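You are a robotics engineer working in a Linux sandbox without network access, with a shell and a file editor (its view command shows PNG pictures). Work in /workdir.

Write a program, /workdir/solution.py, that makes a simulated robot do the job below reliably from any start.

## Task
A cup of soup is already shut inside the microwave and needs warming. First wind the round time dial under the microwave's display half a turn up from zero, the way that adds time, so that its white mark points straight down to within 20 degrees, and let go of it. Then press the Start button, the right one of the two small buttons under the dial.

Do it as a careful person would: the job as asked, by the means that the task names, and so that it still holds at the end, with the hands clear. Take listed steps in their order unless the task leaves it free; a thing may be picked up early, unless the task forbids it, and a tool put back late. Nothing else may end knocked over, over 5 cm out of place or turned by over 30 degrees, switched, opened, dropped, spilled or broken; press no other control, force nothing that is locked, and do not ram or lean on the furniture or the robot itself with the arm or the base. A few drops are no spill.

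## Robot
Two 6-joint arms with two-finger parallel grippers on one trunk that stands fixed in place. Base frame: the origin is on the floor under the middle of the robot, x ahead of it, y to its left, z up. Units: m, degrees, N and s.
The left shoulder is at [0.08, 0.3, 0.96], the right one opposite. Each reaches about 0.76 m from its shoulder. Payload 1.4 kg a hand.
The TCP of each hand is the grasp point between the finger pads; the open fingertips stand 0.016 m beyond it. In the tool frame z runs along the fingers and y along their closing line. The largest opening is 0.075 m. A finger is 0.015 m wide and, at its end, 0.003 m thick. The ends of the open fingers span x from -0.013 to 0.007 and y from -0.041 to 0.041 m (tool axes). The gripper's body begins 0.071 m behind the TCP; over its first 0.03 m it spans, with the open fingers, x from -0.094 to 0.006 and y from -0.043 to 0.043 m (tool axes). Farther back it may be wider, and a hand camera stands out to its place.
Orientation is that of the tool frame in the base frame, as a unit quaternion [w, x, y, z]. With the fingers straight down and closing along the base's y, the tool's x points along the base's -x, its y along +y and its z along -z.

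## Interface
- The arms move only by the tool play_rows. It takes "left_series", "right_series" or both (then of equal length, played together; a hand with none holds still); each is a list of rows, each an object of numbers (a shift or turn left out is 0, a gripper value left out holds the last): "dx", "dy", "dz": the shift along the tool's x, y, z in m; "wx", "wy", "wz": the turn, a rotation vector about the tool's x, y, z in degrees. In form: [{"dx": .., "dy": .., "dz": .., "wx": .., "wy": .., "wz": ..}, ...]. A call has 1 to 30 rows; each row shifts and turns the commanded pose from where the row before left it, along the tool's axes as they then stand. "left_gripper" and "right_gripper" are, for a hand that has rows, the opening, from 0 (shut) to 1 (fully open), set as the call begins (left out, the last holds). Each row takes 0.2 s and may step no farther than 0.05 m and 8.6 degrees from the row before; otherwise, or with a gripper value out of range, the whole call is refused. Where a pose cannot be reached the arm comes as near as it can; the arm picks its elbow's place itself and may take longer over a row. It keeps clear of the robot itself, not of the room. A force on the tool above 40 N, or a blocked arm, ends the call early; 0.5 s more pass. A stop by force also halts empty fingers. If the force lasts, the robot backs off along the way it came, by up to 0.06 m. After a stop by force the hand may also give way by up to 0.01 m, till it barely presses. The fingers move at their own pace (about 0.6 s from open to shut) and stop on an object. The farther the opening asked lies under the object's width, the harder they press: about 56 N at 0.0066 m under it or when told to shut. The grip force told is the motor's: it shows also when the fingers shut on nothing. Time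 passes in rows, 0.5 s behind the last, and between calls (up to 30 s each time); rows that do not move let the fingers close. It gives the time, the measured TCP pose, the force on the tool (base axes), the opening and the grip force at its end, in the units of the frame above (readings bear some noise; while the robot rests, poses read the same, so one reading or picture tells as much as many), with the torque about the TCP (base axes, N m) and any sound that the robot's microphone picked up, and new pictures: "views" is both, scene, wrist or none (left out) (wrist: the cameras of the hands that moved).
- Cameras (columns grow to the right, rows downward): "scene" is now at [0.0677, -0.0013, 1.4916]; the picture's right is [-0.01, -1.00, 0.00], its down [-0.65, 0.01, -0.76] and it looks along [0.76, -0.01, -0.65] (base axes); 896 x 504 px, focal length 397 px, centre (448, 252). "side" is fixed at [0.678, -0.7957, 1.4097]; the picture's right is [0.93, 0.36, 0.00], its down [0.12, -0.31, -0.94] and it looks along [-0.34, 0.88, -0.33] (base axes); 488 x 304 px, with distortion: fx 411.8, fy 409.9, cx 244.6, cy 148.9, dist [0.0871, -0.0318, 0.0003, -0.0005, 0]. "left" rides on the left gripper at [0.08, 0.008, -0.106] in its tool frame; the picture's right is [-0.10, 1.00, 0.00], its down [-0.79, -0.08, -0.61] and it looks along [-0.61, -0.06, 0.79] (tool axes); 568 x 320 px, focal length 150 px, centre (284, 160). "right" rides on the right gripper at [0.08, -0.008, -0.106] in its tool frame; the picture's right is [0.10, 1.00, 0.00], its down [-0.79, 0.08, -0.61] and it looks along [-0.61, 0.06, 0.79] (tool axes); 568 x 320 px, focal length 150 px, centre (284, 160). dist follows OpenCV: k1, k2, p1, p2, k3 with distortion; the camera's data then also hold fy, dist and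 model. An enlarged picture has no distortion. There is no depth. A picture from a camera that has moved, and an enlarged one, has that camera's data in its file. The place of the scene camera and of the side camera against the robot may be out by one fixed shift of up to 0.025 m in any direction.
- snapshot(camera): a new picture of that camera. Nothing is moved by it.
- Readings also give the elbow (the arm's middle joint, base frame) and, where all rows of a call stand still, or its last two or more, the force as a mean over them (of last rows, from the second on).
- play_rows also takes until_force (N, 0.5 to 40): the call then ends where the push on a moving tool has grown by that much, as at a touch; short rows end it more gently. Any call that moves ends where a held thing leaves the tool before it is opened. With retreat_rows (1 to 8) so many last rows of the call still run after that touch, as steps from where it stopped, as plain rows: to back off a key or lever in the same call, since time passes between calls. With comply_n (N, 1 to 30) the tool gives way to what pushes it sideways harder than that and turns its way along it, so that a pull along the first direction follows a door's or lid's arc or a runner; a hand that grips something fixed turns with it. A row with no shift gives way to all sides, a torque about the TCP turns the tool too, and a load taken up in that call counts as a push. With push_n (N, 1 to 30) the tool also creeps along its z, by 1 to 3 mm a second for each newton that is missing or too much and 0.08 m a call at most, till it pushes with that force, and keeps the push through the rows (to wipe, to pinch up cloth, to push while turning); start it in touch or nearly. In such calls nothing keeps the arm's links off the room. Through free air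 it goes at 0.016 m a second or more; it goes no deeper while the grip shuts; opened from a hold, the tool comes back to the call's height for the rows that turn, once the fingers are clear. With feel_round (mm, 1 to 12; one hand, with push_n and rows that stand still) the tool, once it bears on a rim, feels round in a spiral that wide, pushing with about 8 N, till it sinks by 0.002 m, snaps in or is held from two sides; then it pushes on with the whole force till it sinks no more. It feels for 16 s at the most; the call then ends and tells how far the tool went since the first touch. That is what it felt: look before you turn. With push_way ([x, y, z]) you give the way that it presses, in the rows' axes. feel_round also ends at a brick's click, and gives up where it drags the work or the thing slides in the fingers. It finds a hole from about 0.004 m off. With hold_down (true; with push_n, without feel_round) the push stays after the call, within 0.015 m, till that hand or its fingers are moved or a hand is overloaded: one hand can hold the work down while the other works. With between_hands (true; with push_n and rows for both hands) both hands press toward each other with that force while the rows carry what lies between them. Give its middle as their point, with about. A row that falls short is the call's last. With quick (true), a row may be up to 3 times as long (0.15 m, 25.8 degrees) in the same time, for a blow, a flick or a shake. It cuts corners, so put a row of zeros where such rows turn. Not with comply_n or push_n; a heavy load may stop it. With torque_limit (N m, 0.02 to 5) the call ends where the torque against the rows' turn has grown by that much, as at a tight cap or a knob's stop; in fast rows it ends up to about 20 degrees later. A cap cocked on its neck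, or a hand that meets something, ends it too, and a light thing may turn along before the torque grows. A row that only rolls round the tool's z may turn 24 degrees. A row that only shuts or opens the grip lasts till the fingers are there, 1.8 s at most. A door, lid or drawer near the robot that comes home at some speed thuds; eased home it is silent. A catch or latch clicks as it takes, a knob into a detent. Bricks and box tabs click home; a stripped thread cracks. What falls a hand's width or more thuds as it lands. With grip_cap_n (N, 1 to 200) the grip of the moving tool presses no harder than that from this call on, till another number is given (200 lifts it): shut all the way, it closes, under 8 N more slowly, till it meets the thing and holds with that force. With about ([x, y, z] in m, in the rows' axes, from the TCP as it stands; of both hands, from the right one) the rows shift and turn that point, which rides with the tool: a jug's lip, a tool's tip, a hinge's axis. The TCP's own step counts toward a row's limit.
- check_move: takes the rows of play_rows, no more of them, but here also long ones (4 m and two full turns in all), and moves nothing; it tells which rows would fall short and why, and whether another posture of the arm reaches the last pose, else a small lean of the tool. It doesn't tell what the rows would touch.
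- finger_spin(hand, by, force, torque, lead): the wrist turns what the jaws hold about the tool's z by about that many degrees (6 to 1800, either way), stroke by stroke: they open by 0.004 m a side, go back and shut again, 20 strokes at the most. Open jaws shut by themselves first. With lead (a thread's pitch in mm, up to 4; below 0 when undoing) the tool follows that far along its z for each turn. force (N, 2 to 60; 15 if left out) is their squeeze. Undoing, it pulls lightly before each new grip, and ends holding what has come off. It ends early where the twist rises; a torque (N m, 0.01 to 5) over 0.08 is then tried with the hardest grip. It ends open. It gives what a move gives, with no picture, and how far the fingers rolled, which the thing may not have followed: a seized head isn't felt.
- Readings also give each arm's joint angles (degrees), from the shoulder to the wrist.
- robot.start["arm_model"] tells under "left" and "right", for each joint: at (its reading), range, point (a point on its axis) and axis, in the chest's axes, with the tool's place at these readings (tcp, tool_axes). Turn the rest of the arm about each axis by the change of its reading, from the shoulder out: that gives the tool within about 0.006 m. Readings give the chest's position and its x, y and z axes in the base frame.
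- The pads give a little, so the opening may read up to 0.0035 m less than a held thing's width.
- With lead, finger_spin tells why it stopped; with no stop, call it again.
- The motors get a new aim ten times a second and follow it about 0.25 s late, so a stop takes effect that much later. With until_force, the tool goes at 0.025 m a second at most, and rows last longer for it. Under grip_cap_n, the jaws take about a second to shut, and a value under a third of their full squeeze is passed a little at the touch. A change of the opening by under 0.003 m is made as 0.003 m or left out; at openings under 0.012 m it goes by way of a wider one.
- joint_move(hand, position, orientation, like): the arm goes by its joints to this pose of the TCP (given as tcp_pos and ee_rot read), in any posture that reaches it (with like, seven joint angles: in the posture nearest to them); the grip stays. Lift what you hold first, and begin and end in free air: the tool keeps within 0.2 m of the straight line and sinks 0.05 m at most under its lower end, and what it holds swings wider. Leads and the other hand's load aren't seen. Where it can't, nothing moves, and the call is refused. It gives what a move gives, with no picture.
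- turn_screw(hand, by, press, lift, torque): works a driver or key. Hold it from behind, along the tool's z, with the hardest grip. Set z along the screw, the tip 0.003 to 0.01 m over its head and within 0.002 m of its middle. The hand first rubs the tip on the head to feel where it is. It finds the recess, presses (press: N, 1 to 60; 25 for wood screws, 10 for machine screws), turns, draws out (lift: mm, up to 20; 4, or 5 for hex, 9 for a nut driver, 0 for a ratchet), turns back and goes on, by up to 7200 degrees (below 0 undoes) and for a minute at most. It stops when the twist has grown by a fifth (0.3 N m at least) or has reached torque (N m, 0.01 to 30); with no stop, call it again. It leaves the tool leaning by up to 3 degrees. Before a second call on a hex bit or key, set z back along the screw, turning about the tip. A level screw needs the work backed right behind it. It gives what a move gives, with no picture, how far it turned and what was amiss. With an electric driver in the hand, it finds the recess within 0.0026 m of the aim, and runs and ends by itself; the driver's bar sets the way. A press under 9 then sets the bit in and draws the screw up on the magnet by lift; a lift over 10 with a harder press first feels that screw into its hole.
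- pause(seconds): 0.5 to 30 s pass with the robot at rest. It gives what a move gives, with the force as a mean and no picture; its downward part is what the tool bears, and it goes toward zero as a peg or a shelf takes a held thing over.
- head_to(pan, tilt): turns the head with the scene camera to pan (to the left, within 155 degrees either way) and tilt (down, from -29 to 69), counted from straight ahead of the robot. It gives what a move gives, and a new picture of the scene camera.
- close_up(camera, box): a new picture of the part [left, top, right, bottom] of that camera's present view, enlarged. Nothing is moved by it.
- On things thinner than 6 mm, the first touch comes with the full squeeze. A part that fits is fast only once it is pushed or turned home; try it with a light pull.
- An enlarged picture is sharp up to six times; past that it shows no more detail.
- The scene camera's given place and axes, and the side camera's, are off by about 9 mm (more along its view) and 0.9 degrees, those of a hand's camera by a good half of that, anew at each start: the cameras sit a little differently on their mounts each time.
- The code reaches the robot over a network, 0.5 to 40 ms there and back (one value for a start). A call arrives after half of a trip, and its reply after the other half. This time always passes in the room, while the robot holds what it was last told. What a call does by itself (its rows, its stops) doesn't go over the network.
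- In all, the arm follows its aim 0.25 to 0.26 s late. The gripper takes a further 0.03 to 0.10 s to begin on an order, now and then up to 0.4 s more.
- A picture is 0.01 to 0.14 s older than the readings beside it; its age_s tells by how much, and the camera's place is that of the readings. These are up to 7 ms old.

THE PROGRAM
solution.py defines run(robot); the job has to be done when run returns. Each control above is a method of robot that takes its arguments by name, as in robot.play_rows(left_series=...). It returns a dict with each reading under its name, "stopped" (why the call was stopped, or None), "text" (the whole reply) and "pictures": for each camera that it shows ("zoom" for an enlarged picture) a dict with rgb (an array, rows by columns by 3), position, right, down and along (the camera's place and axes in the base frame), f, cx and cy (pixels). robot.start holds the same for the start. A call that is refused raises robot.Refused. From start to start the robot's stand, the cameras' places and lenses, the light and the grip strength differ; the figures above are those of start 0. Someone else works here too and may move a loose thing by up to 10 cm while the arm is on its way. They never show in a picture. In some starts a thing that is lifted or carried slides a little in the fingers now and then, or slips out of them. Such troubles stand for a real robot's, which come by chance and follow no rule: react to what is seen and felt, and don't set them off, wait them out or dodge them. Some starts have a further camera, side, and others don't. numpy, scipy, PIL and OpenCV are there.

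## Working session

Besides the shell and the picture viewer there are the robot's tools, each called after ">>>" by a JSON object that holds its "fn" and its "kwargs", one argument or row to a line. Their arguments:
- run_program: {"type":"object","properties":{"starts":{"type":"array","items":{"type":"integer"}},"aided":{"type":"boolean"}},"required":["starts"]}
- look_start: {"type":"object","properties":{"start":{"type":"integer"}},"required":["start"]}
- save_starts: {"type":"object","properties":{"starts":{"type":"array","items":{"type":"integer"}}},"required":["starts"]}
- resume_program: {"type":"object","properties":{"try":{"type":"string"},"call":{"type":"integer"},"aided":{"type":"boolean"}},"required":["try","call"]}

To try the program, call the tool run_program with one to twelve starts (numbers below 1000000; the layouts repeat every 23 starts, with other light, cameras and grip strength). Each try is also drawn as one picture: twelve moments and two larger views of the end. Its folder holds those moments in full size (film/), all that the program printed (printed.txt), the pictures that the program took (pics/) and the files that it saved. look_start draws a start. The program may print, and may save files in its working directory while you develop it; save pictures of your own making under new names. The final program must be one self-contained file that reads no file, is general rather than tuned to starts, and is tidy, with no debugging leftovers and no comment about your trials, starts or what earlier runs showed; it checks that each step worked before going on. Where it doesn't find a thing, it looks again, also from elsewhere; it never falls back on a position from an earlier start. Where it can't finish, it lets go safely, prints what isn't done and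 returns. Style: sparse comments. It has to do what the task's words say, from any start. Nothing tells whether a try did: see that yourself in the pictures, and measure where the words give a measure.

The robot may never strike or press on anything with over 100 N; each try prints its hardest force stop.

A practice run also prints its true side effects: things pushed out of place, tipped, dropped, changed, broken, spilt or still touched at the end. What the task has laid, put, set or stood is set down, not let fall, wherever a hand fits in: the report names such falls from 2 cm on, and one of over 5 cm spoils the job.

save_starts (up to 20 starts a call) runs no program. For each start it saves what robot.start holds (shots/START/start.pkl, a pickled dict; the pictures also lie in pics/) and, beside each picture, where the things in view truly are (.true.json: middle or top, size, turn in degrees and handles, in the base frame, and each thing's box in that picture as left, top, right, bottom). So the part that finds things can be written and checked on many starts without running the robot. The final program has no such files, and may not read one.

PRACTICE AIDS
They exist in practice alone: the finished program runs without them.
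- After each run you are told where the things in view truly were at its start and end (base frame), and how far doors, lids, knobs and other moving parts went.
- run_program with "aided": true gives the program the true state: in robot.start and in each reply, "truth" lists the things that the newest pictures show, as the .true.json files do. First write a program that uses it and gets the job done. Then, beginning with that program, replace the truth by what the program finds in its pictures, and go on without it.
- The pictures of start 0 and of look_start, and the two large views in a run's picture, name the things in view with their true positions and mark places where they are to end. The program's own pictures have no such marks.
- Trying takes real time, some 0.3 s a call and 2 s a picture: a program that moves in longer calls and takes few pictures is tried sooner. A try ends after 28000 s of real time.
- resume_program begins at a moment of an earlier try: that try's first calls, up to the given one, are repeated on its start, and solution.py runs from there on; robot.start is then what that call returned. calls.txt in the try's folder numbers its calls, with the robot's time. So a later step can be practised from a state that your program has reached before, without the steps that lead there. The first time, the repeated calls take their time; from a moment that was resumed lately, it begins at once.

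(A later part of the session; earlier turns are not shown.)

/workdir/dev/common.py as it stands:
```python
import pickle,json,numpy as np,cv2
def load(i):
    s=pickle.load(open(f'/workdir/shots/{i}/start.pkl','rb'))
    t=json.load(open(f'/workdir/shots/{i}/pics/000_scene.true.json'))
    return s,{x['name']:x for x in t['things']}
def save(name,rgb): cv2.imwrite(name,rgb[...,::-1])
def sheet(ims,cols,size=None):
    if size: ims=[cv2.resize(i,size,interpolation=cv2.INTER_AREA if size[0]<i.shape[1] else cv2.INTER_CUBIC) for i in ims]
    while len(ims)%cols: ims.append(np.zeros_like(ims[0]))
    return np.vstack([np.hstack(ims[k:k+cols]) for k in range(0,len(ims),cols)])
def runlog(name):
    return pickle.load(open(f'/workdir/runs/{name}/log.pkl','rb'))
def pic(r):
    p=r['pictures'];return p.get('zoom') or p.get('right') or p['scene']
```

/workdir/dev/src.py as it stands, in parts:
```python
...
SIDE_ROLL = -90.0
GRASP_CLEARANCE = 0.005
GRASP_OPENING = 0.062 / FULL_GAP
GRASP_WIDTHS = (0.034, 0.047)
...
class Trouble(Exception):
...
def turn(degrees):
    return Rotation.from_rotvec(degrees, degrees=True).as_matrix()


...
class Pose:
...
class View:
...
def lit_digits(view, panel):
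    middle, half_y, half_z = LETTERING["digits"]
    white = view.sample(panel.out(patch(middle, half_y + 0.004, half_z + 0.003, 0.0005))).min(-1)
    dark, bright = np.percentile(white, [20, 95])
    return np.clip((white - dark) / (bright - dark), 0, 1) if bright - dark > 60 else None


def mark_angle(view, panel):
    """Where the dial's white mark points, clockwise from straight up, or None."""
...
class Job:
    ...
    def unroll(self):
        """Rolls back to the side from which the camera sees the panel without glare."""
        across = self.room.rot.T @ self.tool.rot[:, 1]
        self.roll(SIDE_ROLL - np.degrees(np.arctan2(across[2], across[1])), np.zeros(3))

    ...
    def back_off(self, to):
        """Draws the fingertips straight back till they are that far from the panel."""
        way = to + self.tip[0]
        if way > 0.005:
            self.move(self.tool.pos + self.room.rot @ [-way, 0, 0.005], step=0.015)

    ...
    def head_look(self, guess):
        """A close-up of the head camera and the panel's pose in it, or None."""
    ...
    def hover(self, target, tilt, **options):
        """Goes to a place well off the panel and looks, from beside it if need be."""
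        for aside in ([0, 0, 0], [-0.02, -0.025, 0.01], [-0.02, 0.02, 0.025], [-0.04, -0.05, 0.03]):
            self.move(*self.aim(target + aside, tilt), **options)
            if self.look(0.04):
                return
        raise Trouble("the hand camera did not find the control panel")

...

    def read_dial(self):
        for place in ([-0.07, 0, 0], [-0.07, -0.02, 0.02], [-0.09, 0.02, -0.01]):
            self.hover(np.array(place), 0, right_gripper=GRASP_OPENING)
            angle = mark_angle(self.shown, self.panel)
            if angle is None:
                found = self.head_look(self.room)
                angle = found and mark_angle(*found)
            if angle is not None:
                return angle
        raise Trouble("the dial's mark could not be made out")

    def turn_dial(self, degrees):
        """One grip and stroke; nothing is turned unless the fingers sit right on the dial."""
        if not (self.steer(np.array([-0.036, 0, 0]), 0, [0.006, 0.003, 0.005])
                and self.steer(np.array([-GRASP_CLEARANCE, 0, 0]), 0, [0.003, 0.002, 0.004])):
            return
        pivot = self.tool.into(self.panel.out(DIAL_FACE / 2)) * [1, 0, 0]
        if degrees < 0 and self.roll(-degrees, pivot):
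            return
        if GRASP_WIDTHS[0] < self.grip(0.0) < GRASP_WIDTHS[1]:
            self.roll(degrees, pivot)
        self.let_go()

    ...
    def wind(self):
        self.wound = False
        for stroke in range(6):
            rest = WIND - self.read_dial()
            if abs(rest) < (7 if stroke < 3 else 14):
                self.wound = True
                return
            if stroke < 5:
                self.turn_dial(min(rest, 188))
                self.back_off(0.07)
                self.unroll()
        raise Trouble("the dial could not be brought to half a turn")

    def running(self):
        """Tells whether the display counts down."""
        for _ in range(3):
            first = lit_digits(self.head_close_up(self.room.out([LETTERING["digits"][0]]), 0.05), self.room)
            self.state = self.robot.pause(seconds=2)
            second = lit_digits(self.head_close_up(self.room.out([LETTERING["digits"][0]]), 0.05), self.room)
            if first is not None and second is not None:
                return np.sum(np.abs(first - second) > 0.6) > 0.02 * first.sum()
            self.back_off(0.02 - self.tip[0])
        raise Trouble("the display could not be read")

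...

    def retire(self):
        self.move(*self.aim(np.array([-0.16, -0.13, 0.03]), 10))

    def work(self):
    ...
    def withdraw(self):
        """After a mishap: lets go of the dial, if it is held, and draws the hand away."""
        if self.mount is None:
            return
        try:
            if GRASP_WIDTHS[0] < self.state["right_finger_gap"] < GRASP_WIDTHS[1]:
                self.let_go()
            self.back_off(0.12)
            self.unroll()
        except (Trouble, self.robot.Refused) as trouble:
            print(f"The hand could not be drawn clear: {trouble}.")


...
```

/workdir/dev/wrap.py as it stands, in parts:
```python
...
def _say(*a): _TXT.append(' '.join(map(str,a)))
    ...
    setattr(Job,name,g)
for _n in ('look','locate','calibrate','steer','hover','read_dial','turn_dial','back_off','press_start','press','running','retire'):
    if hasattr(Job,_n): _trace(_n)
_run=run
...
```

>>> {"fn": "run_program", "kwargs": {
  "starts": [6,12,36]
}}

```text
start 6: the program ran to its end; ended at 45 s after 31 calls; force stops 0; side effects: none; picture: runs/008_start6/film.png
truly, at the start (base frame, m): microwave time dial middle [0.551, -0.018, 1.057], turned to 0.0 degrees (shut 0.0, open 330.0); microwave start button middle [0.56, -0.041, 0.949], slid to -0.0 (shut 0.0, open 0.002); slice of bread middle [0.427, -0.37, 0.907]; panino roll middle [0.432, -0.579, 0.914]; microwave door middle [0.576, 0.226, 1.051], turned to 0.0 degrees (shut 0.0, open 100.0); slice of bread middle [0.427, -0.22, 0.907]; microwave stop button middle [0.56, 0.003, 0.949], slid to -0.0 (shut 0.0, open 0.002); toaster browning dial middle [0.61, -0.26, 0.938], turned to 100.0 degrees (shut 0.0, open 250.0)
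truly, at the end (base frame, m): microwave time dial middle [0.551, -0.018, 1.057], turned to 180.2 degrees (shut 0.0, open 330.0); microwave start button middle [0.56, -0.041, 0.949], slid to -0.0 (shut 0.0, open 0.002); slice of bread middle [0.427, -0.22, 0.907]; microwave stop button middle [0.56, 0.003, 0.949], slid to -0.0 (shut 0.0, open 0.002); toaster cancel button middle [0.613, -0.2, 0.938], slid to -0.0 (shut 0.0, open 0.002); microwave door middle [0.576, 0.226, 1.051], turned to 0.0 degrees (shut 0.0, open 100.0); toaster browning dial middle [0.61, -0.26, 0.938], turned to 100.0 degrees (shut 0.0, open 250.0); slice of bread middle [0.427, -0.37, 0.907]; toaster lever middle [0.719, -0.23, 1.026], slid to -0.0 (shut 0.0, open 0.076); toaster middle [0.75, -0.23, 0.995], turned -90.0 degrees
truly, parts that move: microwave time dial turns from 0 (shut) to 330 (open) degrees: 0 at the start, 0 to 180.2 on the way, 180.2 at the end; microwave start button slides from 0 (shut) to 2 (open) mm: -0 at the start, -0 to 2 on the way, -0 at the end; microwave door turns from 0 (shut) to 100 (open) degrees: 0 at the start, 0 to 0 on the way, 0 at the end; microwave stop button slides from 0 (shut) to 2 (open) mm: -0 at the start, -0 to -0 on the way, -0 at the end; toaster browning dial turns from 0 (shut) to 250 (open) degrees: 100 at the start, 100 to 100 on the way, 100 at the end; toaster cancel button slides from 0 (shut) to 2 (open) mm: -0 at the start, -0 to -0 on the way, -0 at the end; toaster lever slides from 0 (shut) to 76 (open) mm: -0 at the start, -0 to -0 on the way, -0 at the end; microwave turntable turns from 0 (shut) to 90 (open) degrees: 0 at the start, 0 to 156.7 on the way, 156.7 at the end
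Done: the dial stands at half a turn and the microwave is running.

start 12: the program ran to its end; ended at 47 s after 31 calls; force stops 0; side effects: none; picture: runs/008_start12/film.png
truly, at the start (base frame, m): microwave time dial middle [0.551, -0.018, 1.057], turned to 0.0 degrees (shut 0.0, open 330.0); microwave start button middle [0.56, -0.041, 0.949], slid to -0.0 (shut 0.0, open 0.002); slice of bread middle [0.427, -0.37, 0.907]; panino roll middle [0.432, -0.579, 0.914]; microwave door middle [0.576, 0.226, 1.051], turned to 0.0 degrees (shut 0.0, open 100.0); slice of bread middle [0.427, -0.22, 0.907]; microwave stop button middle [0.56, 0.003, 0.949], slid to -0.0 (shut 0.0, open 0.002); toaster browning dial middle [0.61, -0.26, 0.938], turned to 100.0 degrees (shut 0.0, open 250.0)
truly, at the end (base frame, m): microwave time dial middle [0.551, -0.018, 1.057], turned to 180.5 degrees (shut 0.0, open 330.0); microwave start button middle [0.56, -0.041, 0.949], slid to -0.0 (shut 0.0, open 0.002); slice of bread middle [0.427, -0.22, 0.907]; microwave door middle [0.576, 0.226, 1.051], turned to 0.0 degrees (shut 0.0, open 100.0); microwave stop button middle [0.56, 0.003, 0.949], slid to -0.0 (shut 0.0, open 0.002); toaster cancel button middle [0.613, -0.2, 0.938], slid to -0.0 (shut 0.0, open 0.002); slice of bread middle [0.427, -0.37, 0.907]; toaster browning dial middle [0.61, -0.26, 0.938], turned to 100.0 degrees (shut 0.0, open 250.0); toaster lever middle [0.719, -0.23, 1.026], slid to -0.0 (shut 0.0, open 0.076); toaster middle [0.75, -0.23, 0.995], turned -90.0 degrees; coffee cup middle [0.744, 0.223, 0.985], turned 156.0 degrees
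truly, parts that move: microwave time dial turns from 0 (shut) to 330 (open) degrees: 0 at the start, 0 to 180.5 on the way, 180.5 at the end; microwave start button slides from 0 (shut) to 2 (open) mm: -0 at the start, -0 to 2 on the way, -0 at the end; microwave door turns from 0 (shut) to 100 (open) degrees: 0 at the start, 0 to 0 on the way, 0 at the end; microwave stop button slides from 0 (shut) to 2 (open) mm: -0 at the start, -0 to -0 on the way, -0 at the end; toaster browning dial turns from 0 (shut) to 250 (open) degrees: 100 at the start, 100 to 100 on the way, 100 at the end; toaster cancel button slides from 0 (shut) to 2 (open) mm: -0 at the start, -0 to -0 on the way, -0 at the end; toaster lever slides from 0 (shut) to 76 (open) mm: -0 at the start, -0 to -0 on the way, -0 at the end; microwave turntable turns from 0 (shut) to 90 (open) degrees: 0 at the start, 0 to 160.7 on the way, 160.7 at the end
Done: the dial stands at half a turn and the microwave is running.

start 36: the program ran to its end; ended at 46 s after 32 calls; force stops 0; side effects: none; picture: runs/008_start36/film.png
truly, at the start (base frame, m): microwave time dial middle [0.601, -0.069, 1.057], turned to 0.0 degrees (shut 0.0, open 330.0); microwave start button middle [0.61, -0.091, 0.949], slid to -0.0 (shut 0.0, open 0.002); slice of bread middle [0.477, -0.27, 0.907]; slice of bread middle [0.477, -0.42, 0.907]; toaster browning dial middle [0.66, -0.31, 0.938], turned to 100.0 degrees (shut 0.0, open 250.0); toaster cancel button middle [0.663, -0.25, 0.938], slid to -0.0 (shut 0.0, open 0.002); panino roll middle [0.482, -0.629, 0.914]; microwave door middle [0.626, 0.176, 1.051], turned to 0.0 degrees (shut 0.0, open 100.0); microwave stop button middle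 [0.61, -0.047, 0.949], slid to -0.0 (shut 0.0, open 0.002); right pan cupboard door middle [0.4, -0.199, 0.484], turned to 0.0 degrees (shut 0.0, open 100.0); left pan cupboard door middle [0.4, 0.199, 0.484], turned to 0.0 degrees (shut 0.0, open 100.0)
truly, at the end (base frame, m): microwave time dial middle [0.601, -0.069, 1.057], turned to 180.3 degrees (shut 0.0, open 330.0); microwave start button middle [0.61, -0.091, 0.949], slid to -0.0 (shut 0.0, open 0.002); slice of bread middle [0.477, -0.27, 0.907]; microwave stop button middle [0.61, -0.047, 0.949], slid to -0.0 (shut 0.0, open 0.002); toaster cancel button middle [0.663, -0.25, 0.938], slid to -0.0 (shut 0.0, open 0.002); slice of bread middle [0.477, -0.42, 0.907]; toaster browning dial middle [0.66, -0.31, 0.938], turned to 100.0 degrees (shut 0.0, open 250.0); toaster lever middle [0.769, -0.28, 1.026], slid to -0.0 (shut 0.0, open 0.076); microwave door middle [0.626, 0.176, 1.051], turned to 0.0 degrees (shut 0.0, open 100.0); toaster middle [0.8, -0.28, 0.995], turned -90.0 degrees; left pan cupboard door middle [0.4, 0.199, 0.484], turned to 0.0 degrees (shut 0.0, open 100.0)
truly, parts that move: microwave time dial turns from 0 (shut) to 330 (open) degrees: 0 at the start, 0 to 180.8 on the way, 180.3 at the end; microwave start button slides from 0 (shut) to 2 (open) mm: -0 at the start, -0 to 2 on the way, -0 at the end; toaster browning dial turns from 0 (shut) to 250 (open) degrees: 100 at the start, 100 to 100 on the way, 100 at the end; toaster cancel button slides from 0 (shut) to 2 (open) mm: -0 at the start, -0 to -0 on the way, -0 at the end; microwave door turns from 0 (shut) to 100 (open) degrees: 0 at the start, 0 to 0 on the way, 0 at the end; microwave stop button slides from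 0 (shut) to 2 (open) mm: -0 at the start, -0 to -0 on the way, -0 at the end; right pan cupboard door turns from 0 (shut) to 100 (open) degrees: 0 at the start, 0 to 0 on the way, 0 at the end; left pan cupboard door turns from 0 (shut) to 100 (open) degrees: 0 at the start, 0 to 0 on the way, 0 at the end
Done: the dial stands at half a turn and the microwave is running.
```

```bash
cd /workdir/runs; for r in 008_start6 008_start12 008_start36; do echo $r; grep -E "push_n|mount|'right_series': 2[6-9]|gripper': (0.0|1.0)|look|read_dial " $r/trace.txt | cut -c1-330; done
```

```text
008_start6
3 play_rows {'right_series': 12, 'right_gripper': 0.0} t 4.2 p [0.3976, -0.2897, 1.1037] F [2.0, -0.4, 1.3] T [-0.02, 0.08, 0.04] gap 0.0 39.9 j7 6.0
5 play_rows {'right_series': 5, 'right_gripper': 1.0} t 6.3 p [0.3978, -0.2898, 1.104] F [1.8, -0.6, 1.9] T [0.01, 0.06, 0.01] gap 0.0747 0.1 j7 5.9
   mount [-8.2 -4.7  9.6]
   look True panel [ 553.6  -15.1 1066.6] [ 0.5 -1.4  1.5] tip [-84.5  26.6 -27.1] axis [-0.4 -0.9]
   look True panel [ 555.   -17.3 1067.5] [ 0.4 -1.7  1.2] tip [-69.2   8.5  -5.4] axis [ 0.5 -0.5]
<< read_dial -0.6472619795795822
   look True panel [ 555.2  -17.4 1066.8] [ 0.2 -1.7  0.8] tip [-39.   -2.8   4.8] axis [0.4 0.4]
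   look True panel [ 554.8  -17.1 1066.1] [ 0.2 -1.8  0.4] tip [-5.  -0.9  1.7] axis [0.5 0.3]
19 play_rows {'right_series': 5, 'right_gripper': 0.0} t 16.7 p [0.5345, -0.0175, 1.0662] F [-3.1, -2.5, -0.6] T [0.04, -0.19, 0.07] gap 0.0411 51.9 j7 -92.1
20 play_rows {'right_series': 28} t 22.8 p [0.5362, -0.0194, 1.0667] F [-5.3, -1.5, 2.9] T [-0.23, 0.5, -0.28] gap 0.0411 51.8 j7 88.7 heard: click, click, click, click
21 play_rows {'right_series': 5, 'right_gripper': 1.0} t 24.6 p [0.5378, -0.0161, 1.0636] F [-2.6, -1.8, 1.3] T [-0.06, 0.11, -0.05] gap 0.0751 0.1 j7 88.7
23 play_rows {'right_series': 28} t 32.4 p [0.4685, -0.0178, 1.0727] F [-1.2, -2.1, 0.9] T [0.07, -0.01, 0.04] gap 0.0751 0.1 j7 -91.0
   look True panel [ 553.8  -15.7 1066.2] [ 0.3 -1.5  1.3] tip [-69.   -0.8   0.7] axis [-1.   0.4]
<< read_dial 181.8271464616711
27 play_rows {'right_series': 6, 'right_gripper': 0.0} t 35.1 p [0.4817, -0.0406, 0.9582] F [-3.1, -3.4, 0.5] T [-0.01, -0.05, -0.04] gap 0.0 37.9 j7 -71.7
   look True panel [ 555.   -13.  1067.8] [-0.2 -1.7  1.6] tip [ -62.2  -25.3 -113.1] axis [ -0.5 -19.9]
   look True panel [ 554.6  -13.4 1067. ] [-0.3 -1.9  1.1] tip [ -16.   -20.7 -107.4] axis [  0.6 -19.7]
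33 play_rows {'right_series': 5, 'push_n': 12, 'push_way': [-0.0025695482807804575, -0.31289938043857757, 0.9497828041940891]} t 38.7 p [0.5398, -0.0348, 0.9639] F [-12.2, -5.2, 4.0] T [0.1, -0.04, 0.01] gap 0.0 37.7 j7 -73.9 heard: click
008_start12
3 play_rows {'right_series': 12, 'right_gripper': 0.0} t 4.5 p [0.3416, -0.3074, 1.1325] F [1.5, 0.7, 4.2] T [0.0, 0.11, -0.08] gap 0.0 41.7 j7 5.0
5 play_rows {'right_series': 5, 'right_gripper': 1.0} t 7.0 p [0.3415, -0.3072, 1.1326] F [0.0, -0.2, -0.1] T [0.0, 0.03, 0.01] gap 0.0749 0.0 j7 5.0
   mount [-0.4  1.5  2.1]
   look True panel [ 567.5  -11.2 1057.7] [-1.2  0.   2.4] tip [-152.5    8.2    1.6] axis [-1.5  0.3]
   look True panel [ 568.4  -15.2 1058.9] [-1.2 -0.2  1.9] tip [-72.1   4.6   4.7] axis [0.3 0.4]
<< read_dial -1.7038329190004937
   look True panel [ 568.2  -15.8 1059. ] [-1.3 -0.1  1.5] tip [-35.8  -0.   -0.9] axis [0.6 0.5]
   look True panel [ 568.   -16.6 1059.3] [-1.3 -0.1  1.2] tip [-4.7 -0.2 -0.4] axis [ 0.4 -0.2]
19 play_rows {'right_series': 5, 'right_gripper': 0.0} t 18.0 p [0.548, -0.0169, 1.0599] F [-3.3, -2.9, -0.3] T [0.06, -0.06, 0.06] gap 0.0413 53.9 j7 -90.0
20 play_rows {'right_series': 28} t 24.1 p [0.5469, -0.0186, 1.0564] F [-6.1, -2.5, 2.9] T [-0.19, 0.34, -0.01] gap 0.0413 54.5 j7 91.1 heard: click, click, click, click
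21 play_rows {'right_series': 5, 'right_gripper': 1.0} t 26.3 p [0.5464, -0.0181, 1.0567] F [1.0, -0.1, -0.1] T [-0.01, -0.03, -0.01] gap 0.0749 0.1 j7 91.1
23 play_rows {'right_series': 28} t 34.1 p [0.486, -0.0193, 1.0665] F [3.0, 2.8, 1.2] T [-0.01, 0.09, 0.0] gap 0.0749 0.0 j7 -88.1
   look True panel [ 566.5  -13.3 1058.3] [-1.2 -0.2  2.1] tip [-67.9  -2.2  -0.1] axis [-0.8 -0.3]
<< read_dial 182.38325088364076
27 play_rows {'right_series': 6, 'right_gripper': 0.0} t 36.9 p [0.4929, -0.0398, 0.9543] F [-2.0, -1.6, 1.3] T [-0.02, -0.05, -0.03] gap 0.0 37.0 j7 -71.4
   look True panel [ 568.8  -12.  1056.9] [-1.1  0.6  1.7] tip [ -60.5  -23.6 -109. ] axis [  0.1 -18.4]
   look True panel [ 568.3  -13.2 1057.6] [-1.2  0.5  1.8] tip [ -14.8  -19.8 -109. ] axis [ -0.2 -19.8]
33 play_rows {'right_series': 5, 'push_n': 12, 'push_way': [-0.0012153374953843674, -0.35325085270512235, 0.9355278499424141]} t 40.6 p [0.5498, -0.0357, 0.9542] F [-14.1, -7.0, 2.7] T [0.13, -0.05, 0.01] gap 0.0 37.2 j7 -72.5 heard: click
008_start36
4 play_rows {'right_series': 12, 'right_gripper': 0.0} t 5.8 p [0.455, -0.3827, 1.1124] F [3.3, 0.1, 1.7] T [-0.04, 0.03, -0.07] gap 0.0 38.9 j7 -1.3
6 play_rows {'right_series': 5, 'right_gripper': 1.0} t 7.7 p [0.455, -0.3829, 1.1123] F [1.3, -0.6, 1.6] T [-0.01, 0.06, -0.01] gap 0.075 0.0 j7 -1.3
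   mount [-0.5  1.5  9.1]
   look True panel [ 620.8  -69.2 1048.3] [4.4 0.3 2. ] tip [-89.2 -15.4  -8.3] axis [-2.   0.8]
   look True panel [ 621.6  -71.  1046.9] [4.4 0.4 1.3] tip [-73.7   2.4   3.2] axis [0.4 0.9]
<< read_dial -1.4057183843885923
   look True panel [ 621.3  -71.8 1047.6] [4.5 0.5 0.9] tip [-35.5  -1.2  -0.3] axis [0.6 0.3]
   look True panel [ 620.8  -72.4 1048.1] [4.5 0.5 0.5] tip [-3.5  1.9 -1. ] axis [ 0.6 -0.3]
20 play_rows {'right_series': 5, 'right_gripper': 0.0} t 17.6 p [0.6017, -0.0707, 1.0491] F [-5.4, -3.3, 0.7] T [0.03, -0.17, 0.07] gap 0.0413 56.2 j7 -89.7
21 play_rows {'right_series': 28} t 23.8 p [0.6019, -0.0746, 1.0569] F [-7.0, -2.2, 4.2] T [-0.22, 0.55, -0.01] gap 0.0413 55.9 j7 91.0 heard: click, click, click, click
22 play_rows {'right_series': 5, 'right_gripper': 1.0} t 25.5 p [0.6013, -0.0733, 1.0572] F [-1.3, 0.3, 2.8] T [-0.12, 0.15, -0.06] gap 0.075 0.0 j7 91.0
24 play_rows {'right_series': 28} t 33.3 p [0.5385, -0.074, 1.0533] F [-0.2, -0.5, 3.3] T [0.01, 0.08, 0.04] gap 0.075 0.0 j7 -87.5
   look True panel [ 620.   -69.1 1047.2] [4.4 0.4 1.3] tip [-68.7  -3.1   2.1] axis [-0.8 -0.1]
<< read_dial 181.79225685156894
28 play_rows {'right_series': 6, 'right_gripper': 0.0} t 36.0 p [0.5488, -0.0946, 0.9422] F [-3.8, -1.6, 1.0] T [-0.02, -0.06, -0.02] gap 0.0 41.4 j7 -77.1
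   look True panel [ 621.4  -81.6 1048.4] [ 3.8  1.  -0.9] tip [ -55.4  -20.7 -111.6] axis [  2. -19.]
   look True panel [ 620.3  -80.2 1048.9] [ 3.6  0.9 -1.1] tip [ -16.3  -21.2 -106.5] axis [  0.6 -19.7]
34 play_rows {'right_series': 5, 'push_n': 12, 'push_way': [0.011701589040544703, -0.3587846198692509, 0.9333470251515261]} t 39.4 p [0.5998, -0.0936, 0.947] F [-13.3, -4.1, 3.7] T [0.13, -0.13, 0.02] gap 0.0 41.3 j7 -76.6 heard: click
```

```bash
cd /workdir/dev && cat > t5.py <<'EOF'
from common import *
from src import *
import sys,glob
ims=[]
for name in sys.argv[1:]:
    s,L=runlog(name)
    z=[o for n,o in L if n=='close_up']
    for o in (z[0],z[2],z[6],z[-3],z[-1]): ims.append(pic(o)['rgb'])
save('z.png',sheet(ims,5,(384,216)))
EOF
python3 t5.py 007_start0 007_start39 008_start6 008_start12 008_start36
```

```text
(no output)
```

View /workdir/dev/z.png

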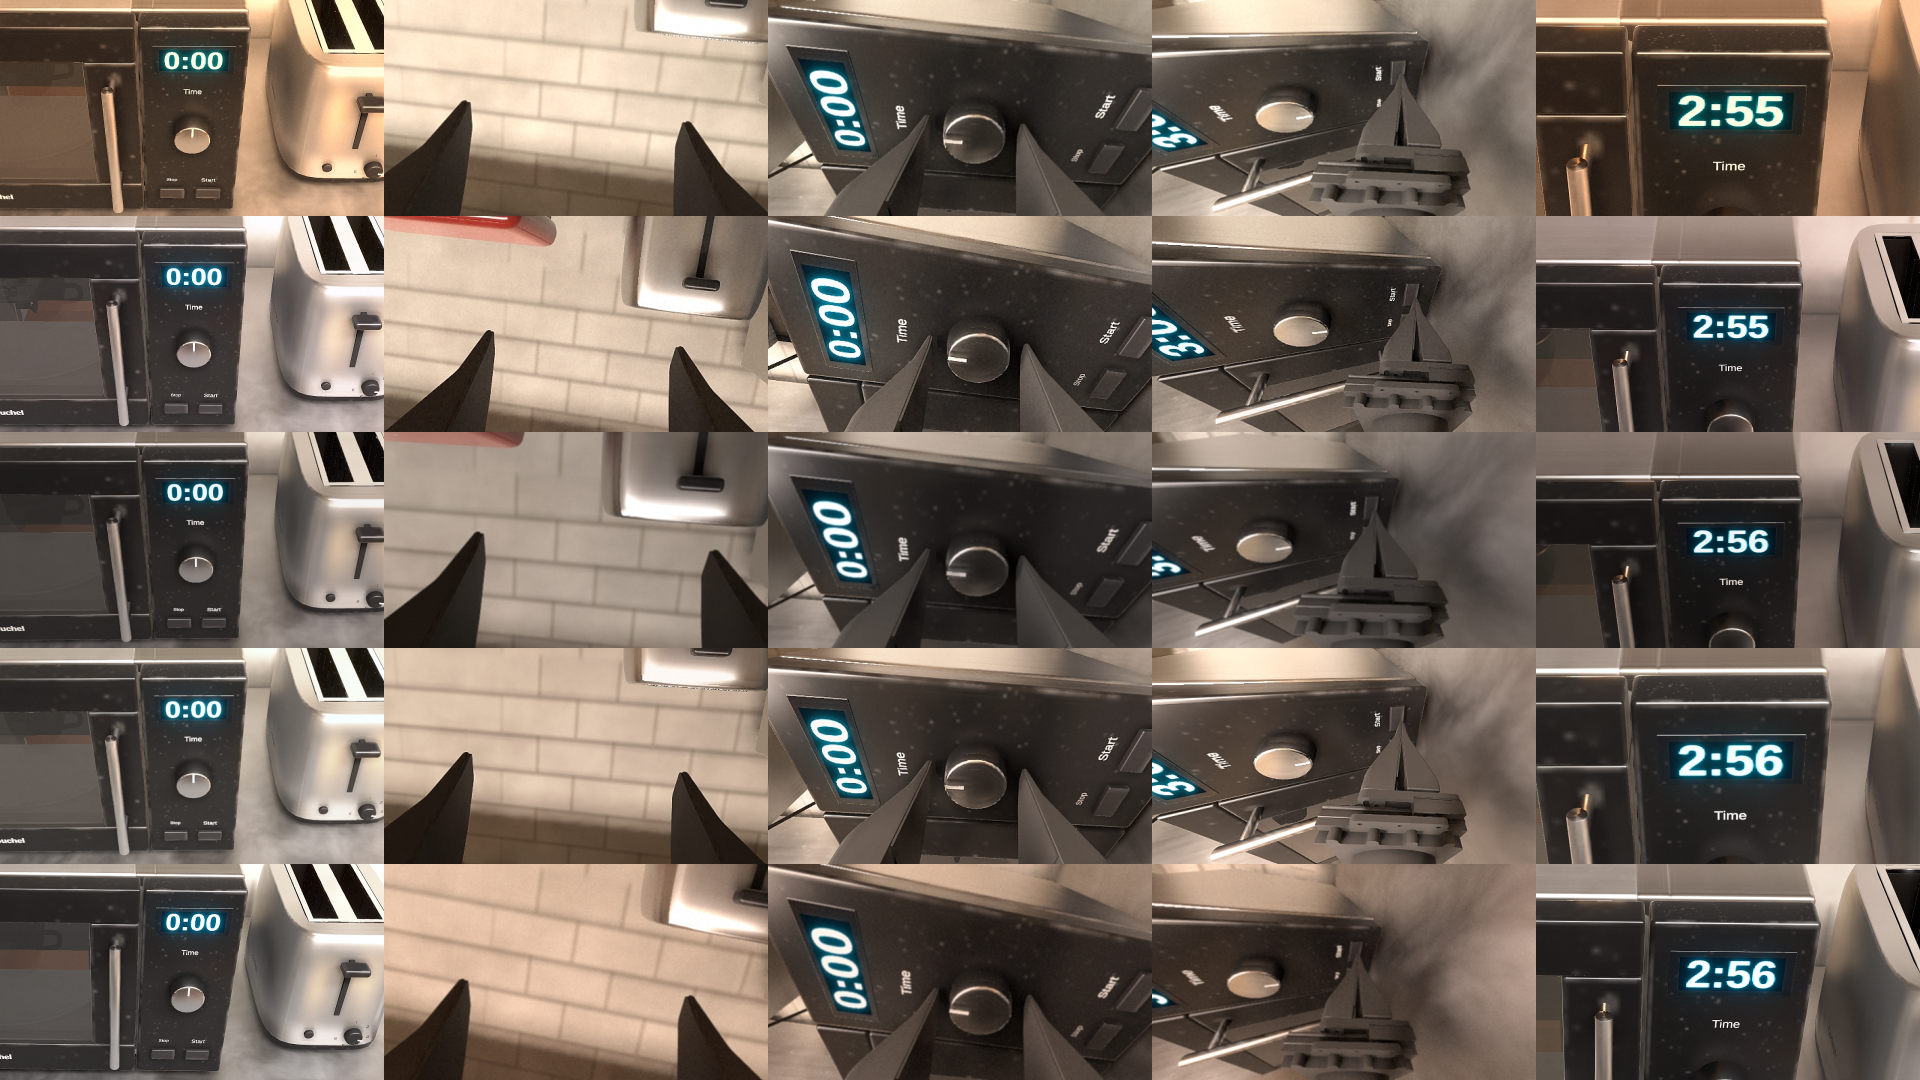

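```bash
cd /workdir/dev && cat > fault.py <<'EOF'

_n={'turn':0,'press':0,'let':0}
_td=Job.turn_dial
def _turn(s,d):
    _n['turn']+=1
    return _td(s,{1:115,2:d+32}.get(_n['turn'],d))
Job.turn_dial=_turn
_lg=Job.let_go
def _let(s):
    _n['let']+=1
    if _n['let']==2: raise Trouble('injected')
    return _lg(s)
Job.let_go=_let
_fo=Job.follow
def _follow(s,p,**o):
    if 'push_n' in o:
        _n['press']+=1
        if _n['press']==1: return None
    return _fo(s,p,**o)
Job.follow=_follow
EOF
cat src.py fault.py wrap.py | sed 's/^for _n in (/for _q in (/; s/if hasattr(Job,_n): _trace(_n)/if hasattr(Job,_q): _trace(_q)/' > ../solution.py; tail -12 ../solution.py
```

```text
        elif name=='calibrate': _say('   mount',s.mount*1000)
        elif name=='locate': _say('   room',s.room.pos*1000,turn_of(s.room.rot))
        elif o is not None: _say('<<',name,o)
        return o
    setattr(Job,name,g)
for _q in ('look','locate','calibrate','steer','hover','read_dial','turn_dial','back_off','press_start','press','running','retire'):
    if hasattr(Job,_q): _trace(_q)
_run=run
def run(robot):
    try: _run(_Spy(robot))
    finally:
        _pk.dump((robot.start,_LOG),open('log.pkl','wb'));open('trace.txt','w').write('\n'.join(_TXT)+'\n')
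```

>>> {"fn": "run_program", "kwargs": {
  "starts": [3,4],
  "aided": true
}}

```text
start 3: the program ran to its end; ended at 89 s after 73 calls; force stops 0; side effects: none; picture: runs/009_start3/film.png
truly, at the start (base frame, m): microwave time dial middle [0.551, -0.018, 1.057], turned to 0.0 degrees (shut 0.0, open 330.0); microwave start button middle [0.56, -0.041, 0.949], slid to -0.0 (shut 0.0, open 0.002); slice of bread middle [0.427, -0.37, 0.907]; panino roll middle [0.432, -0.579, 0.914]; microwave door middle [0.576, 0.226, 1.051], turned to 0.0 degrees (shut 0.0, open 100.0); slice of bread middle [0.427, -0.22, 0.907]; microwave stop button middle [0.56, 0.003, 0.949], slid to -0.0 (shut 0.0, open 0.002); toaster browning dial middle [0.61, -0.26, 0.938], turned to 100.0 degrees (shut 0.0, open 250.0); side plate middle [0.428, -0.85, 0.908], turned -90.0 degrees
truly, at the end (base frame, m): microwave time dial middle [0.551, -0.018, 1.057], turned to 180.2 degrees (shut 0.0, open 330.0); microwave start button middle [0.56, -0.041, 0.949], slid to -0.0 (shut 0.0, open 0.002); slice of bread middle [0.427, -0.22, 0.907]; microwave stop button middle [0.56, 0.003, 0.949], slid to -0.0 (shut 0.0, open 0.002); toaster cancel button middle [0.613, -0.2, 0.938], slid to -0.0 (shut 0.0, open 0.002); microwave door middle [0.576, 0.226, 1.051], turned to 0.0 degrees (shut 0.0, open 100.0); slice of bread middle [0.427, -0.37, 0.907]; toaster browning dial middle [0.61, -0.26, 0.938], turned to 100.0 degrees (shut 0.0, open 250.0); toaster lever middle [0.719, -0.23, 1.026], slid to -0.0 (shut 0.0, open 0.076); toaster middle [0.75, -0.23, 0.995], turned -90.0 degrees
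truly, parts that move: microwave time dial turns from 0 (shut) to 330 (open) degrees: 0 at the start, 0 to 210.8 on the way, 180.2 at the end; microwave start button slides from 0 (shut) to 2 (open) mm: -0 at the start, -0 to 2 on the way, -0 at the end; microwave door turns from 0 (shut) to 100 (open) degrees: 0 at the start, 0 to 0 on the way, 0 at the end; microwave stop button slides from 0 (shut) to 2 (open) mm: -0 at the start, -0 to -0 on the way, -0 at the end; toaster browning dial turns from 0 (shut) to 250 (open) degrees: 100 at the start, 100 to 100 on the way, 100 at the end; toaster cancel button slides from 0 (shut) to 2 (open) mm: -0 at the start, -0 to -0 on the way, -0 at the end; toaster lever slides from 0 (shut) to 76 (open) mm: -0 at the start, -0 to -0 on the way, -0 at the end; microwave turntable turns from 0 (shut) to 90 (open) degrees: 0 at the start, 0 to 162.7 on the way, 162.7 at the end
Interrupted: injected.
Done: the dial stands at half a turn and the microwave is running.

start 4: the program ran to its end; ended at 81 s after 88 calls; force stops 0; side effects: none; picture: runs/009_start4/film.png
truly, at the start (base frame, m): microwave time dial middle [0.601, -0.069, 1.057], turned to 0.0 degrees (shut 0.0, open 330.0); microwave start button middle [0.61, -0.091, 0.949], slid to -0.0 (shut 0.0, open 0.002); slice of bread middle [0.477, -0.27, 0.907]; slice of bread middle [0.477, -0.42, 0.907]; toaster browning dial middle [0.66, -0.31, 0.938], turned to 100.0 degrees (shut 0.0, open 250.0); toaster cancel button middle [0.663, -0.25, 0.938], slid to -0.0 (shut 0.0, open 0.002); panino roll middle [0.482, -0.629, 0.914]; microwave door middle [0.626, 0.176, 1.051], turned to 0.0 degrees (shut 0.0, open 100.0); microwave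 stop button middle [0.61, -0.047, 0.949], slid to -0.0 (shut 0.0, open 0.002); right pan cupboard door middle [0.4, -0.199, 0.484], turned to 0.0 degrees (shut 0.0, open 100.0); left pan cupboard door middle [0.4, 0.199, 0.484], turned to 0.0 degrees (shut 0.0, open 100.0)
truly, at the end (base frame, m): microwave time dial middle [0.601, -0.069, 1.057], turned to 209.8 degrees (shut 0.0, open 330.0); microwave start button middle [0.61, -0.091, 0.949], slid to -0.0 (shut 0.0, open 0.002); microwave stop button middle [0.61, -0.047, 0.949], slid to -0.0 (shut 0.0, open 0.002); slice of bread middle [0.477, -0.27, 0.907]; toaster cancel button middle [0.663, -0.25, 0.938], slid to -0.0 (shut 0.0, open 0.002); microwave door middle [0.626, 0.176, 1.051], turned to 0.0 degrees (shut 0.0, open 100.0); toaster browning dial middle [0.66, -0.31, 0.938], turned to 100.0 degrees (shut 0.0, open 250.0); toaster lever middle [0.769, -0.28, 1.026], slid to -0.0 (shut 0.0, open 0.076); slice of bread middle [0.477, -0.42, 0.907]; toaster middle [0.8, -0.28, 0.995], turned -90.0 degrees; coffee cup middle [0.807, 0.154, 0.985], turned -90.0 degrees; microwave turntable middle [0.807, 0.167, 0.948], turned to 0.0 degrees (shut 0.0, open 90.0); left pan cupboard door middle [0.4, 0.199, 0.484], turned to 0.0 degrees (shut 0.0, open 100.0)
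truly, parts that move: microwave time dial turns from 0 (shut) to 330 (open) degrees: 0 at the start, 0 to 211.4 on the way, 209.8 at the end; microwave start button slides from 0 (shut) to 2 (open) mm: -0 at the start, -0 to -0 on the way, -0 at the end; toaster browning dial turns from 0 (shut) to 250 (open) degrees: 100 at the start, 100 to 100 on the way, 100 at the end; toaster cancel button slides from 0 (shut) to 2 (open) mm: -0 at the start, -0 to -0 on the way, -0 at the end; microwave door turns from 0 (shut) to 100 (open) degrees: 0 at the start, 0 to 0 on the way, 0 at the end; microwave stop button slides from 0 (shut) to 2 (open) mm: -0 at the start, -0 to -0 on the way, -0 at the end; right pan cupboard door turns from 0 (shut) to 100 (open) degrees: 0 at the start, 0 to 0 on the way, 0 at the end; left pan cupboard door turns from 0 (shut) to 100 (open) degrees: 0 at the start, 0 to 0 on the way, 0 at the end
Interrupted: injected.
Interrupted: the microwave's control panel was not found.
Interrupted: the microwave's control panel was not found.
Not done: the dial is not set, and the microwave is not started.
```

```bash
cd /workdir/dev && grep -n -A14 "back_off 0.12" ../runs/009_start4/trace.txt | cut -c1-200; cat > t6.py <<'EOF'
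from common import *
s,L=runlog('009_start4')
h=[k for k,(n,o) in enumerate(L) if n=='head_to']
ims=[pic(L[h[1]][1])['rgb'],pic(L[h[1]+1][1])['rgb']]
s,L=runlog('009_start3')
h=[k for k,(n,o) in enumerate(L) if n=='head_to']
ims+=[pic(L[h[1]][1])['rgb'],pic(L[h[1]+1][1])['rgb']]
save('z.png',sheet(ims,2,(768,432)))
EOF
python3 t6.py
```

```text
62:>> back_off 0.12
63-40 play_rows {'right_series': 9} t 45.1 p [0.502, -0.0728, 1.0374] F [2.7, 2.3, -0.1] T [-0.03, -0.02, 0.09] gap 0.0749 0.0 j7 4.4
64-41 play_rows {'right_series': 15} t 48.6 p [0.5052, -0.0708, 1.0462] F [-1.5, -3.8, 1.3] T [0.0, 0.06, 0.05] gap 0.0749 0.1 j7 -86.1
65->> locate
66-42 head_to {'pan': 0, 'tilt': 40} t 49.6 p [0.5052, -0.0708, 1.0461] F [-0.7, -1.0, 1.2] T [0.0, 0.01, 0.04] gap 0.0749 0.1 j7 -86.1
67-43 close_up {'camera': 'scene', 'box': [352, 149, 624, 302]}
68-44 close_up {'camera': 'scene', 'box': [445, 126, 715, 278]}
69-45 close_up {'camera': 'scene', 'box': [657, 413, 807, 497]}
70-46 head_to {'pan': -25, 'tilt': 35} t 51.6 p [0.5051, -0.0707, 1.046] F [0.1, -1.7, 0.8] T [0.0, 0.02, 0.02] gap 0.0749 0.0 j7 -86.1
71-47 close_up {'camera': 'scene', 'box': [143, 194, 458, 372]}
72-48 close_up {'camera': 'scene', 'box': [239, 258, 388, 342]}
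73-49 close_up {'camera': 'scene', 'box': [246, 154, 538, 319]}
74-50 head_to {'pan': 25, 'tilt': 35} t 53.8 p [0.5051, -0.0706, 1.0459] F [-0.5, -0.5, 1.5] T [0.0, 0.04, -0.01] gap 0.0749 0.1 j7 -86.1
75-51 close_up {'camera': 'scene', 'box': [503, 212, 862, 413]}
76-52 close_up {'camera': 'scene', 'box': [603, 264, 752, 348]}
--
92:>> back_off 0.12
93-68 play_rows {'right_series': 2} t 64.2 p [0.5004, -0.0689, 1.0443] F [1.7, -0.8, -2.2] T [0.08, -0.03, 0.04] gap 0.0749 0.1 j7 -86.1
94-69 play_rows {'right_series': 1} t 64.9 p [0.5007, -0.0691, 1.0435] F [1.5, 2.0, -2.2] T [0.09, -0.03, 0.07] gap 0.0749 0.1 j7 -86.3
95->> locate
96-70 head_to {'pan': 0, 'tilt': 40} t 66.1 p [0.5007, -0.069, 1.0436] F [1.2, 1.0, -1.2] T [0.1, -0.02, 0.03] gap 0.0749 0.0 j7 -86.3
97-71 close_up {'camera': 'scene', 'box': [351, 147, 628, 303]}
98-72 close_up {'camera': 'scene', 'box': [443, 123, 719, 278]}
99-73 close_up {'camera': 'scene', 'box': [658, 419, 808, 503]}
100-74 head_to {'pan': -25, 'tilt': 35} t 68.2 p [0.5006, -0.069, 1.0437] F [2.9, 1.4, -3.2] T [0.05, 0.01, 0.05] gap 0.0749 0.1 j7 -86.3
101-75 close_up {'camera': 'scene', 'box': [143, 193, 459, 371]}
102-76 close_up {'camera': 'scene', 'box': [243, 152, 541, 320]}
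103-77 close_up {'camera': 'scene', 'box': [312, 195, 461, 279]}
104-78 head_to {'pan': 25, 'tilt': 35} t 70.4 p [0.5006, -0.0689, 1.0437] F [2.4, 0.9, -1.7] T [0.08, -0.05, 0.06] gap 0.0749 0.1 j7 -86.3
105-79 close_up {'camera': 'scene', 'box': [504, 213, 860, 413]}
106-80 close_up {'camera': 'scene', 'box': [686, 358, 836, 442]}
--
122:>> back_off 0.12
123-96 play_rows {'right_series': 1} t 80.5 p [0.5003, -0.0688, 1.044] F [1.9, 0.4, -1.3] T [0.05, -0.01, 0.02] gap 0.0749 0.0 j7 -86.3
```

View /workdir/dev/z.png

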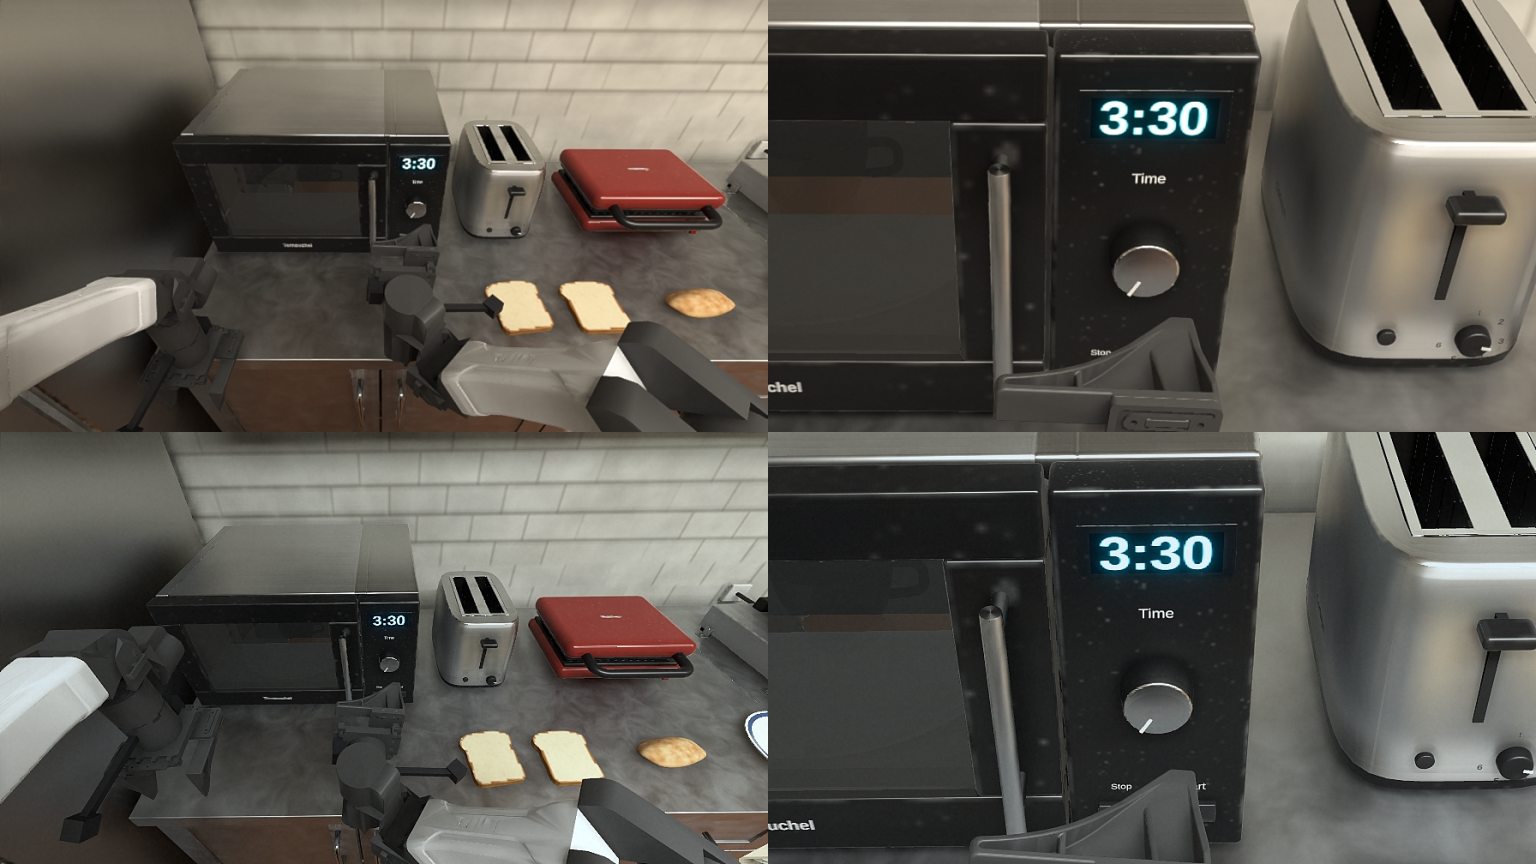

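```bash
cd /workdir/dev && python3 - <<'EOF'
s=open('/workdir/dev/src.py').read()
a=s.index("    def read_dial(self):");b=s.index("    def turn_dial(self")
s=s[:a]+'''    def read_dial(self):
        """The mark's angle; the hand ends open in front of the dial."""
        for place in (BEFORE_DIAL, BEFORE_DIAL + [0, -0.02, 0.02], BEFORE_DIAL + [-0.02, 0.02, -0.01]):
            self.hover(place, 0, right_gripper=GRASP_OPENING)
            angle = mark_angle(self.shown, self.panel)
            if angle is not None:
                return angle
        self.retire()
        found = self.head_look(self.room)
        angle = found and mark_angle(*found)
        if angle is None:
            raise Trouble("the dial's mark could not be made out")
        self.hover(BEFORE_DIAL, 0)
        return angle

'''+s[b:]
s=s.replace("GRASP_CLEARANCE = 0.005\n","BEFORE_DIAL = np.array([-0.07, 0.0, 0.0])\nGRASP_CLEARANCE = 0.005\n")
s=s.replace("                self.back_off(0.07)\n","                self.back_off(-BEFORE_DIAL[0])\n")
s=s.replace('''            self.back_off(0.12)
            self.unroll()
''','''            self.back_off(0.1)
            self.unroll()
            self.retire()
''')
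s=s.replace('''    def retire(self):
''','''    def retire(self):
        """Takes the hand clear of the microwave and out of the head's sight of the panel."""
''')
open('/workdir/dev/src.py','w').write(s)
EOF
cat > t7.py <<'EOF'
from common import *
from src import *
import glob,os,re
for d in sorted(glob.glob('../runs/00[7-9]*')+glob.glob('../runs/01*')):
    if not os.path.exists(d+'/log.pkl'): continue
    s,L=runlog(os.path.basename(d));tr=open(d+'/trace.txt').read()
    m=re.findall(r'room \[(.*?)\] \[(.*?)\]',tr)[-1]
    room=Pose(np.array(m[0].split(),float)/1000,turn(np.array(m[1].split(),float)))
    out=[]
    for k,(n,o) in enumerate(L):
        if n=='pause':
            a,b=(lit_digits(View(pic(L[j][1])),room) for j in (k-1,k+1))
            out.append(round(float(np.sum(np.abs(a-b)>.6)/a.sum()),4))
    print(d,out)
P=[]
for i in range(40):
    s,t=load(i);P.append([*s['right_tcp_pos'],*s['left_tcp_pos'],*s['right_ee_rot'],s['right_finger_gap']])
np.set_printoptions(precision=3,suppress=True,linewidth=200);P=np.array(P);print(P.min(0));print(P.max(0));print(np.unique(P[:,:3].round(2),axis=0).T)
EOF
python3 t7.py
```

```text
../runs/007_start0 [0.2564]
../runs/007_start39 [0.0872]
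../runs/007_start5 [0.0818]
../runs/008_start12 [0.0541]
../runs/008_start36 [0.0618]
../runs/008_start6 [0.0544]
../runs/009_start3 [0.0, 0.0895]
../runs/009_start4 []
[ 0.236 -0.463  0.884  0.303  0.298  0.884 -0.006 -0.005  1.    -0.005  0.075]
[ 0.309 -0.298  1.034  0.316  0.303  1.033  0.007  0.004  1.     0.004  0.075]
[[ 0.24  0.3   0.31]
 [-0.46 -0.3  -0.3 ]
 [ 1.03  0.88  0.88]]
```

```bash
cd /workdir/dev && sed -i 's/> 0.6) > 0.02 \* first.sum()/> 0.6) > 0.015 * first.sum()/' src.py && sed -i 's/_n\b/_cnt/g' fault.py && cat >> fault.py <<'EOF'
_ma=mark_angle
_cnt['mark']=0
def mark_angle(v,p):
    _cnt['mark']+=1
    a=_ma(v,p);_say('mark',a)
    return None if _cnt['mark'] in (2,3,4) else a
EOF
cat src.py fault.py wrap.py > ../solution.py
```

```text
(no output)
```

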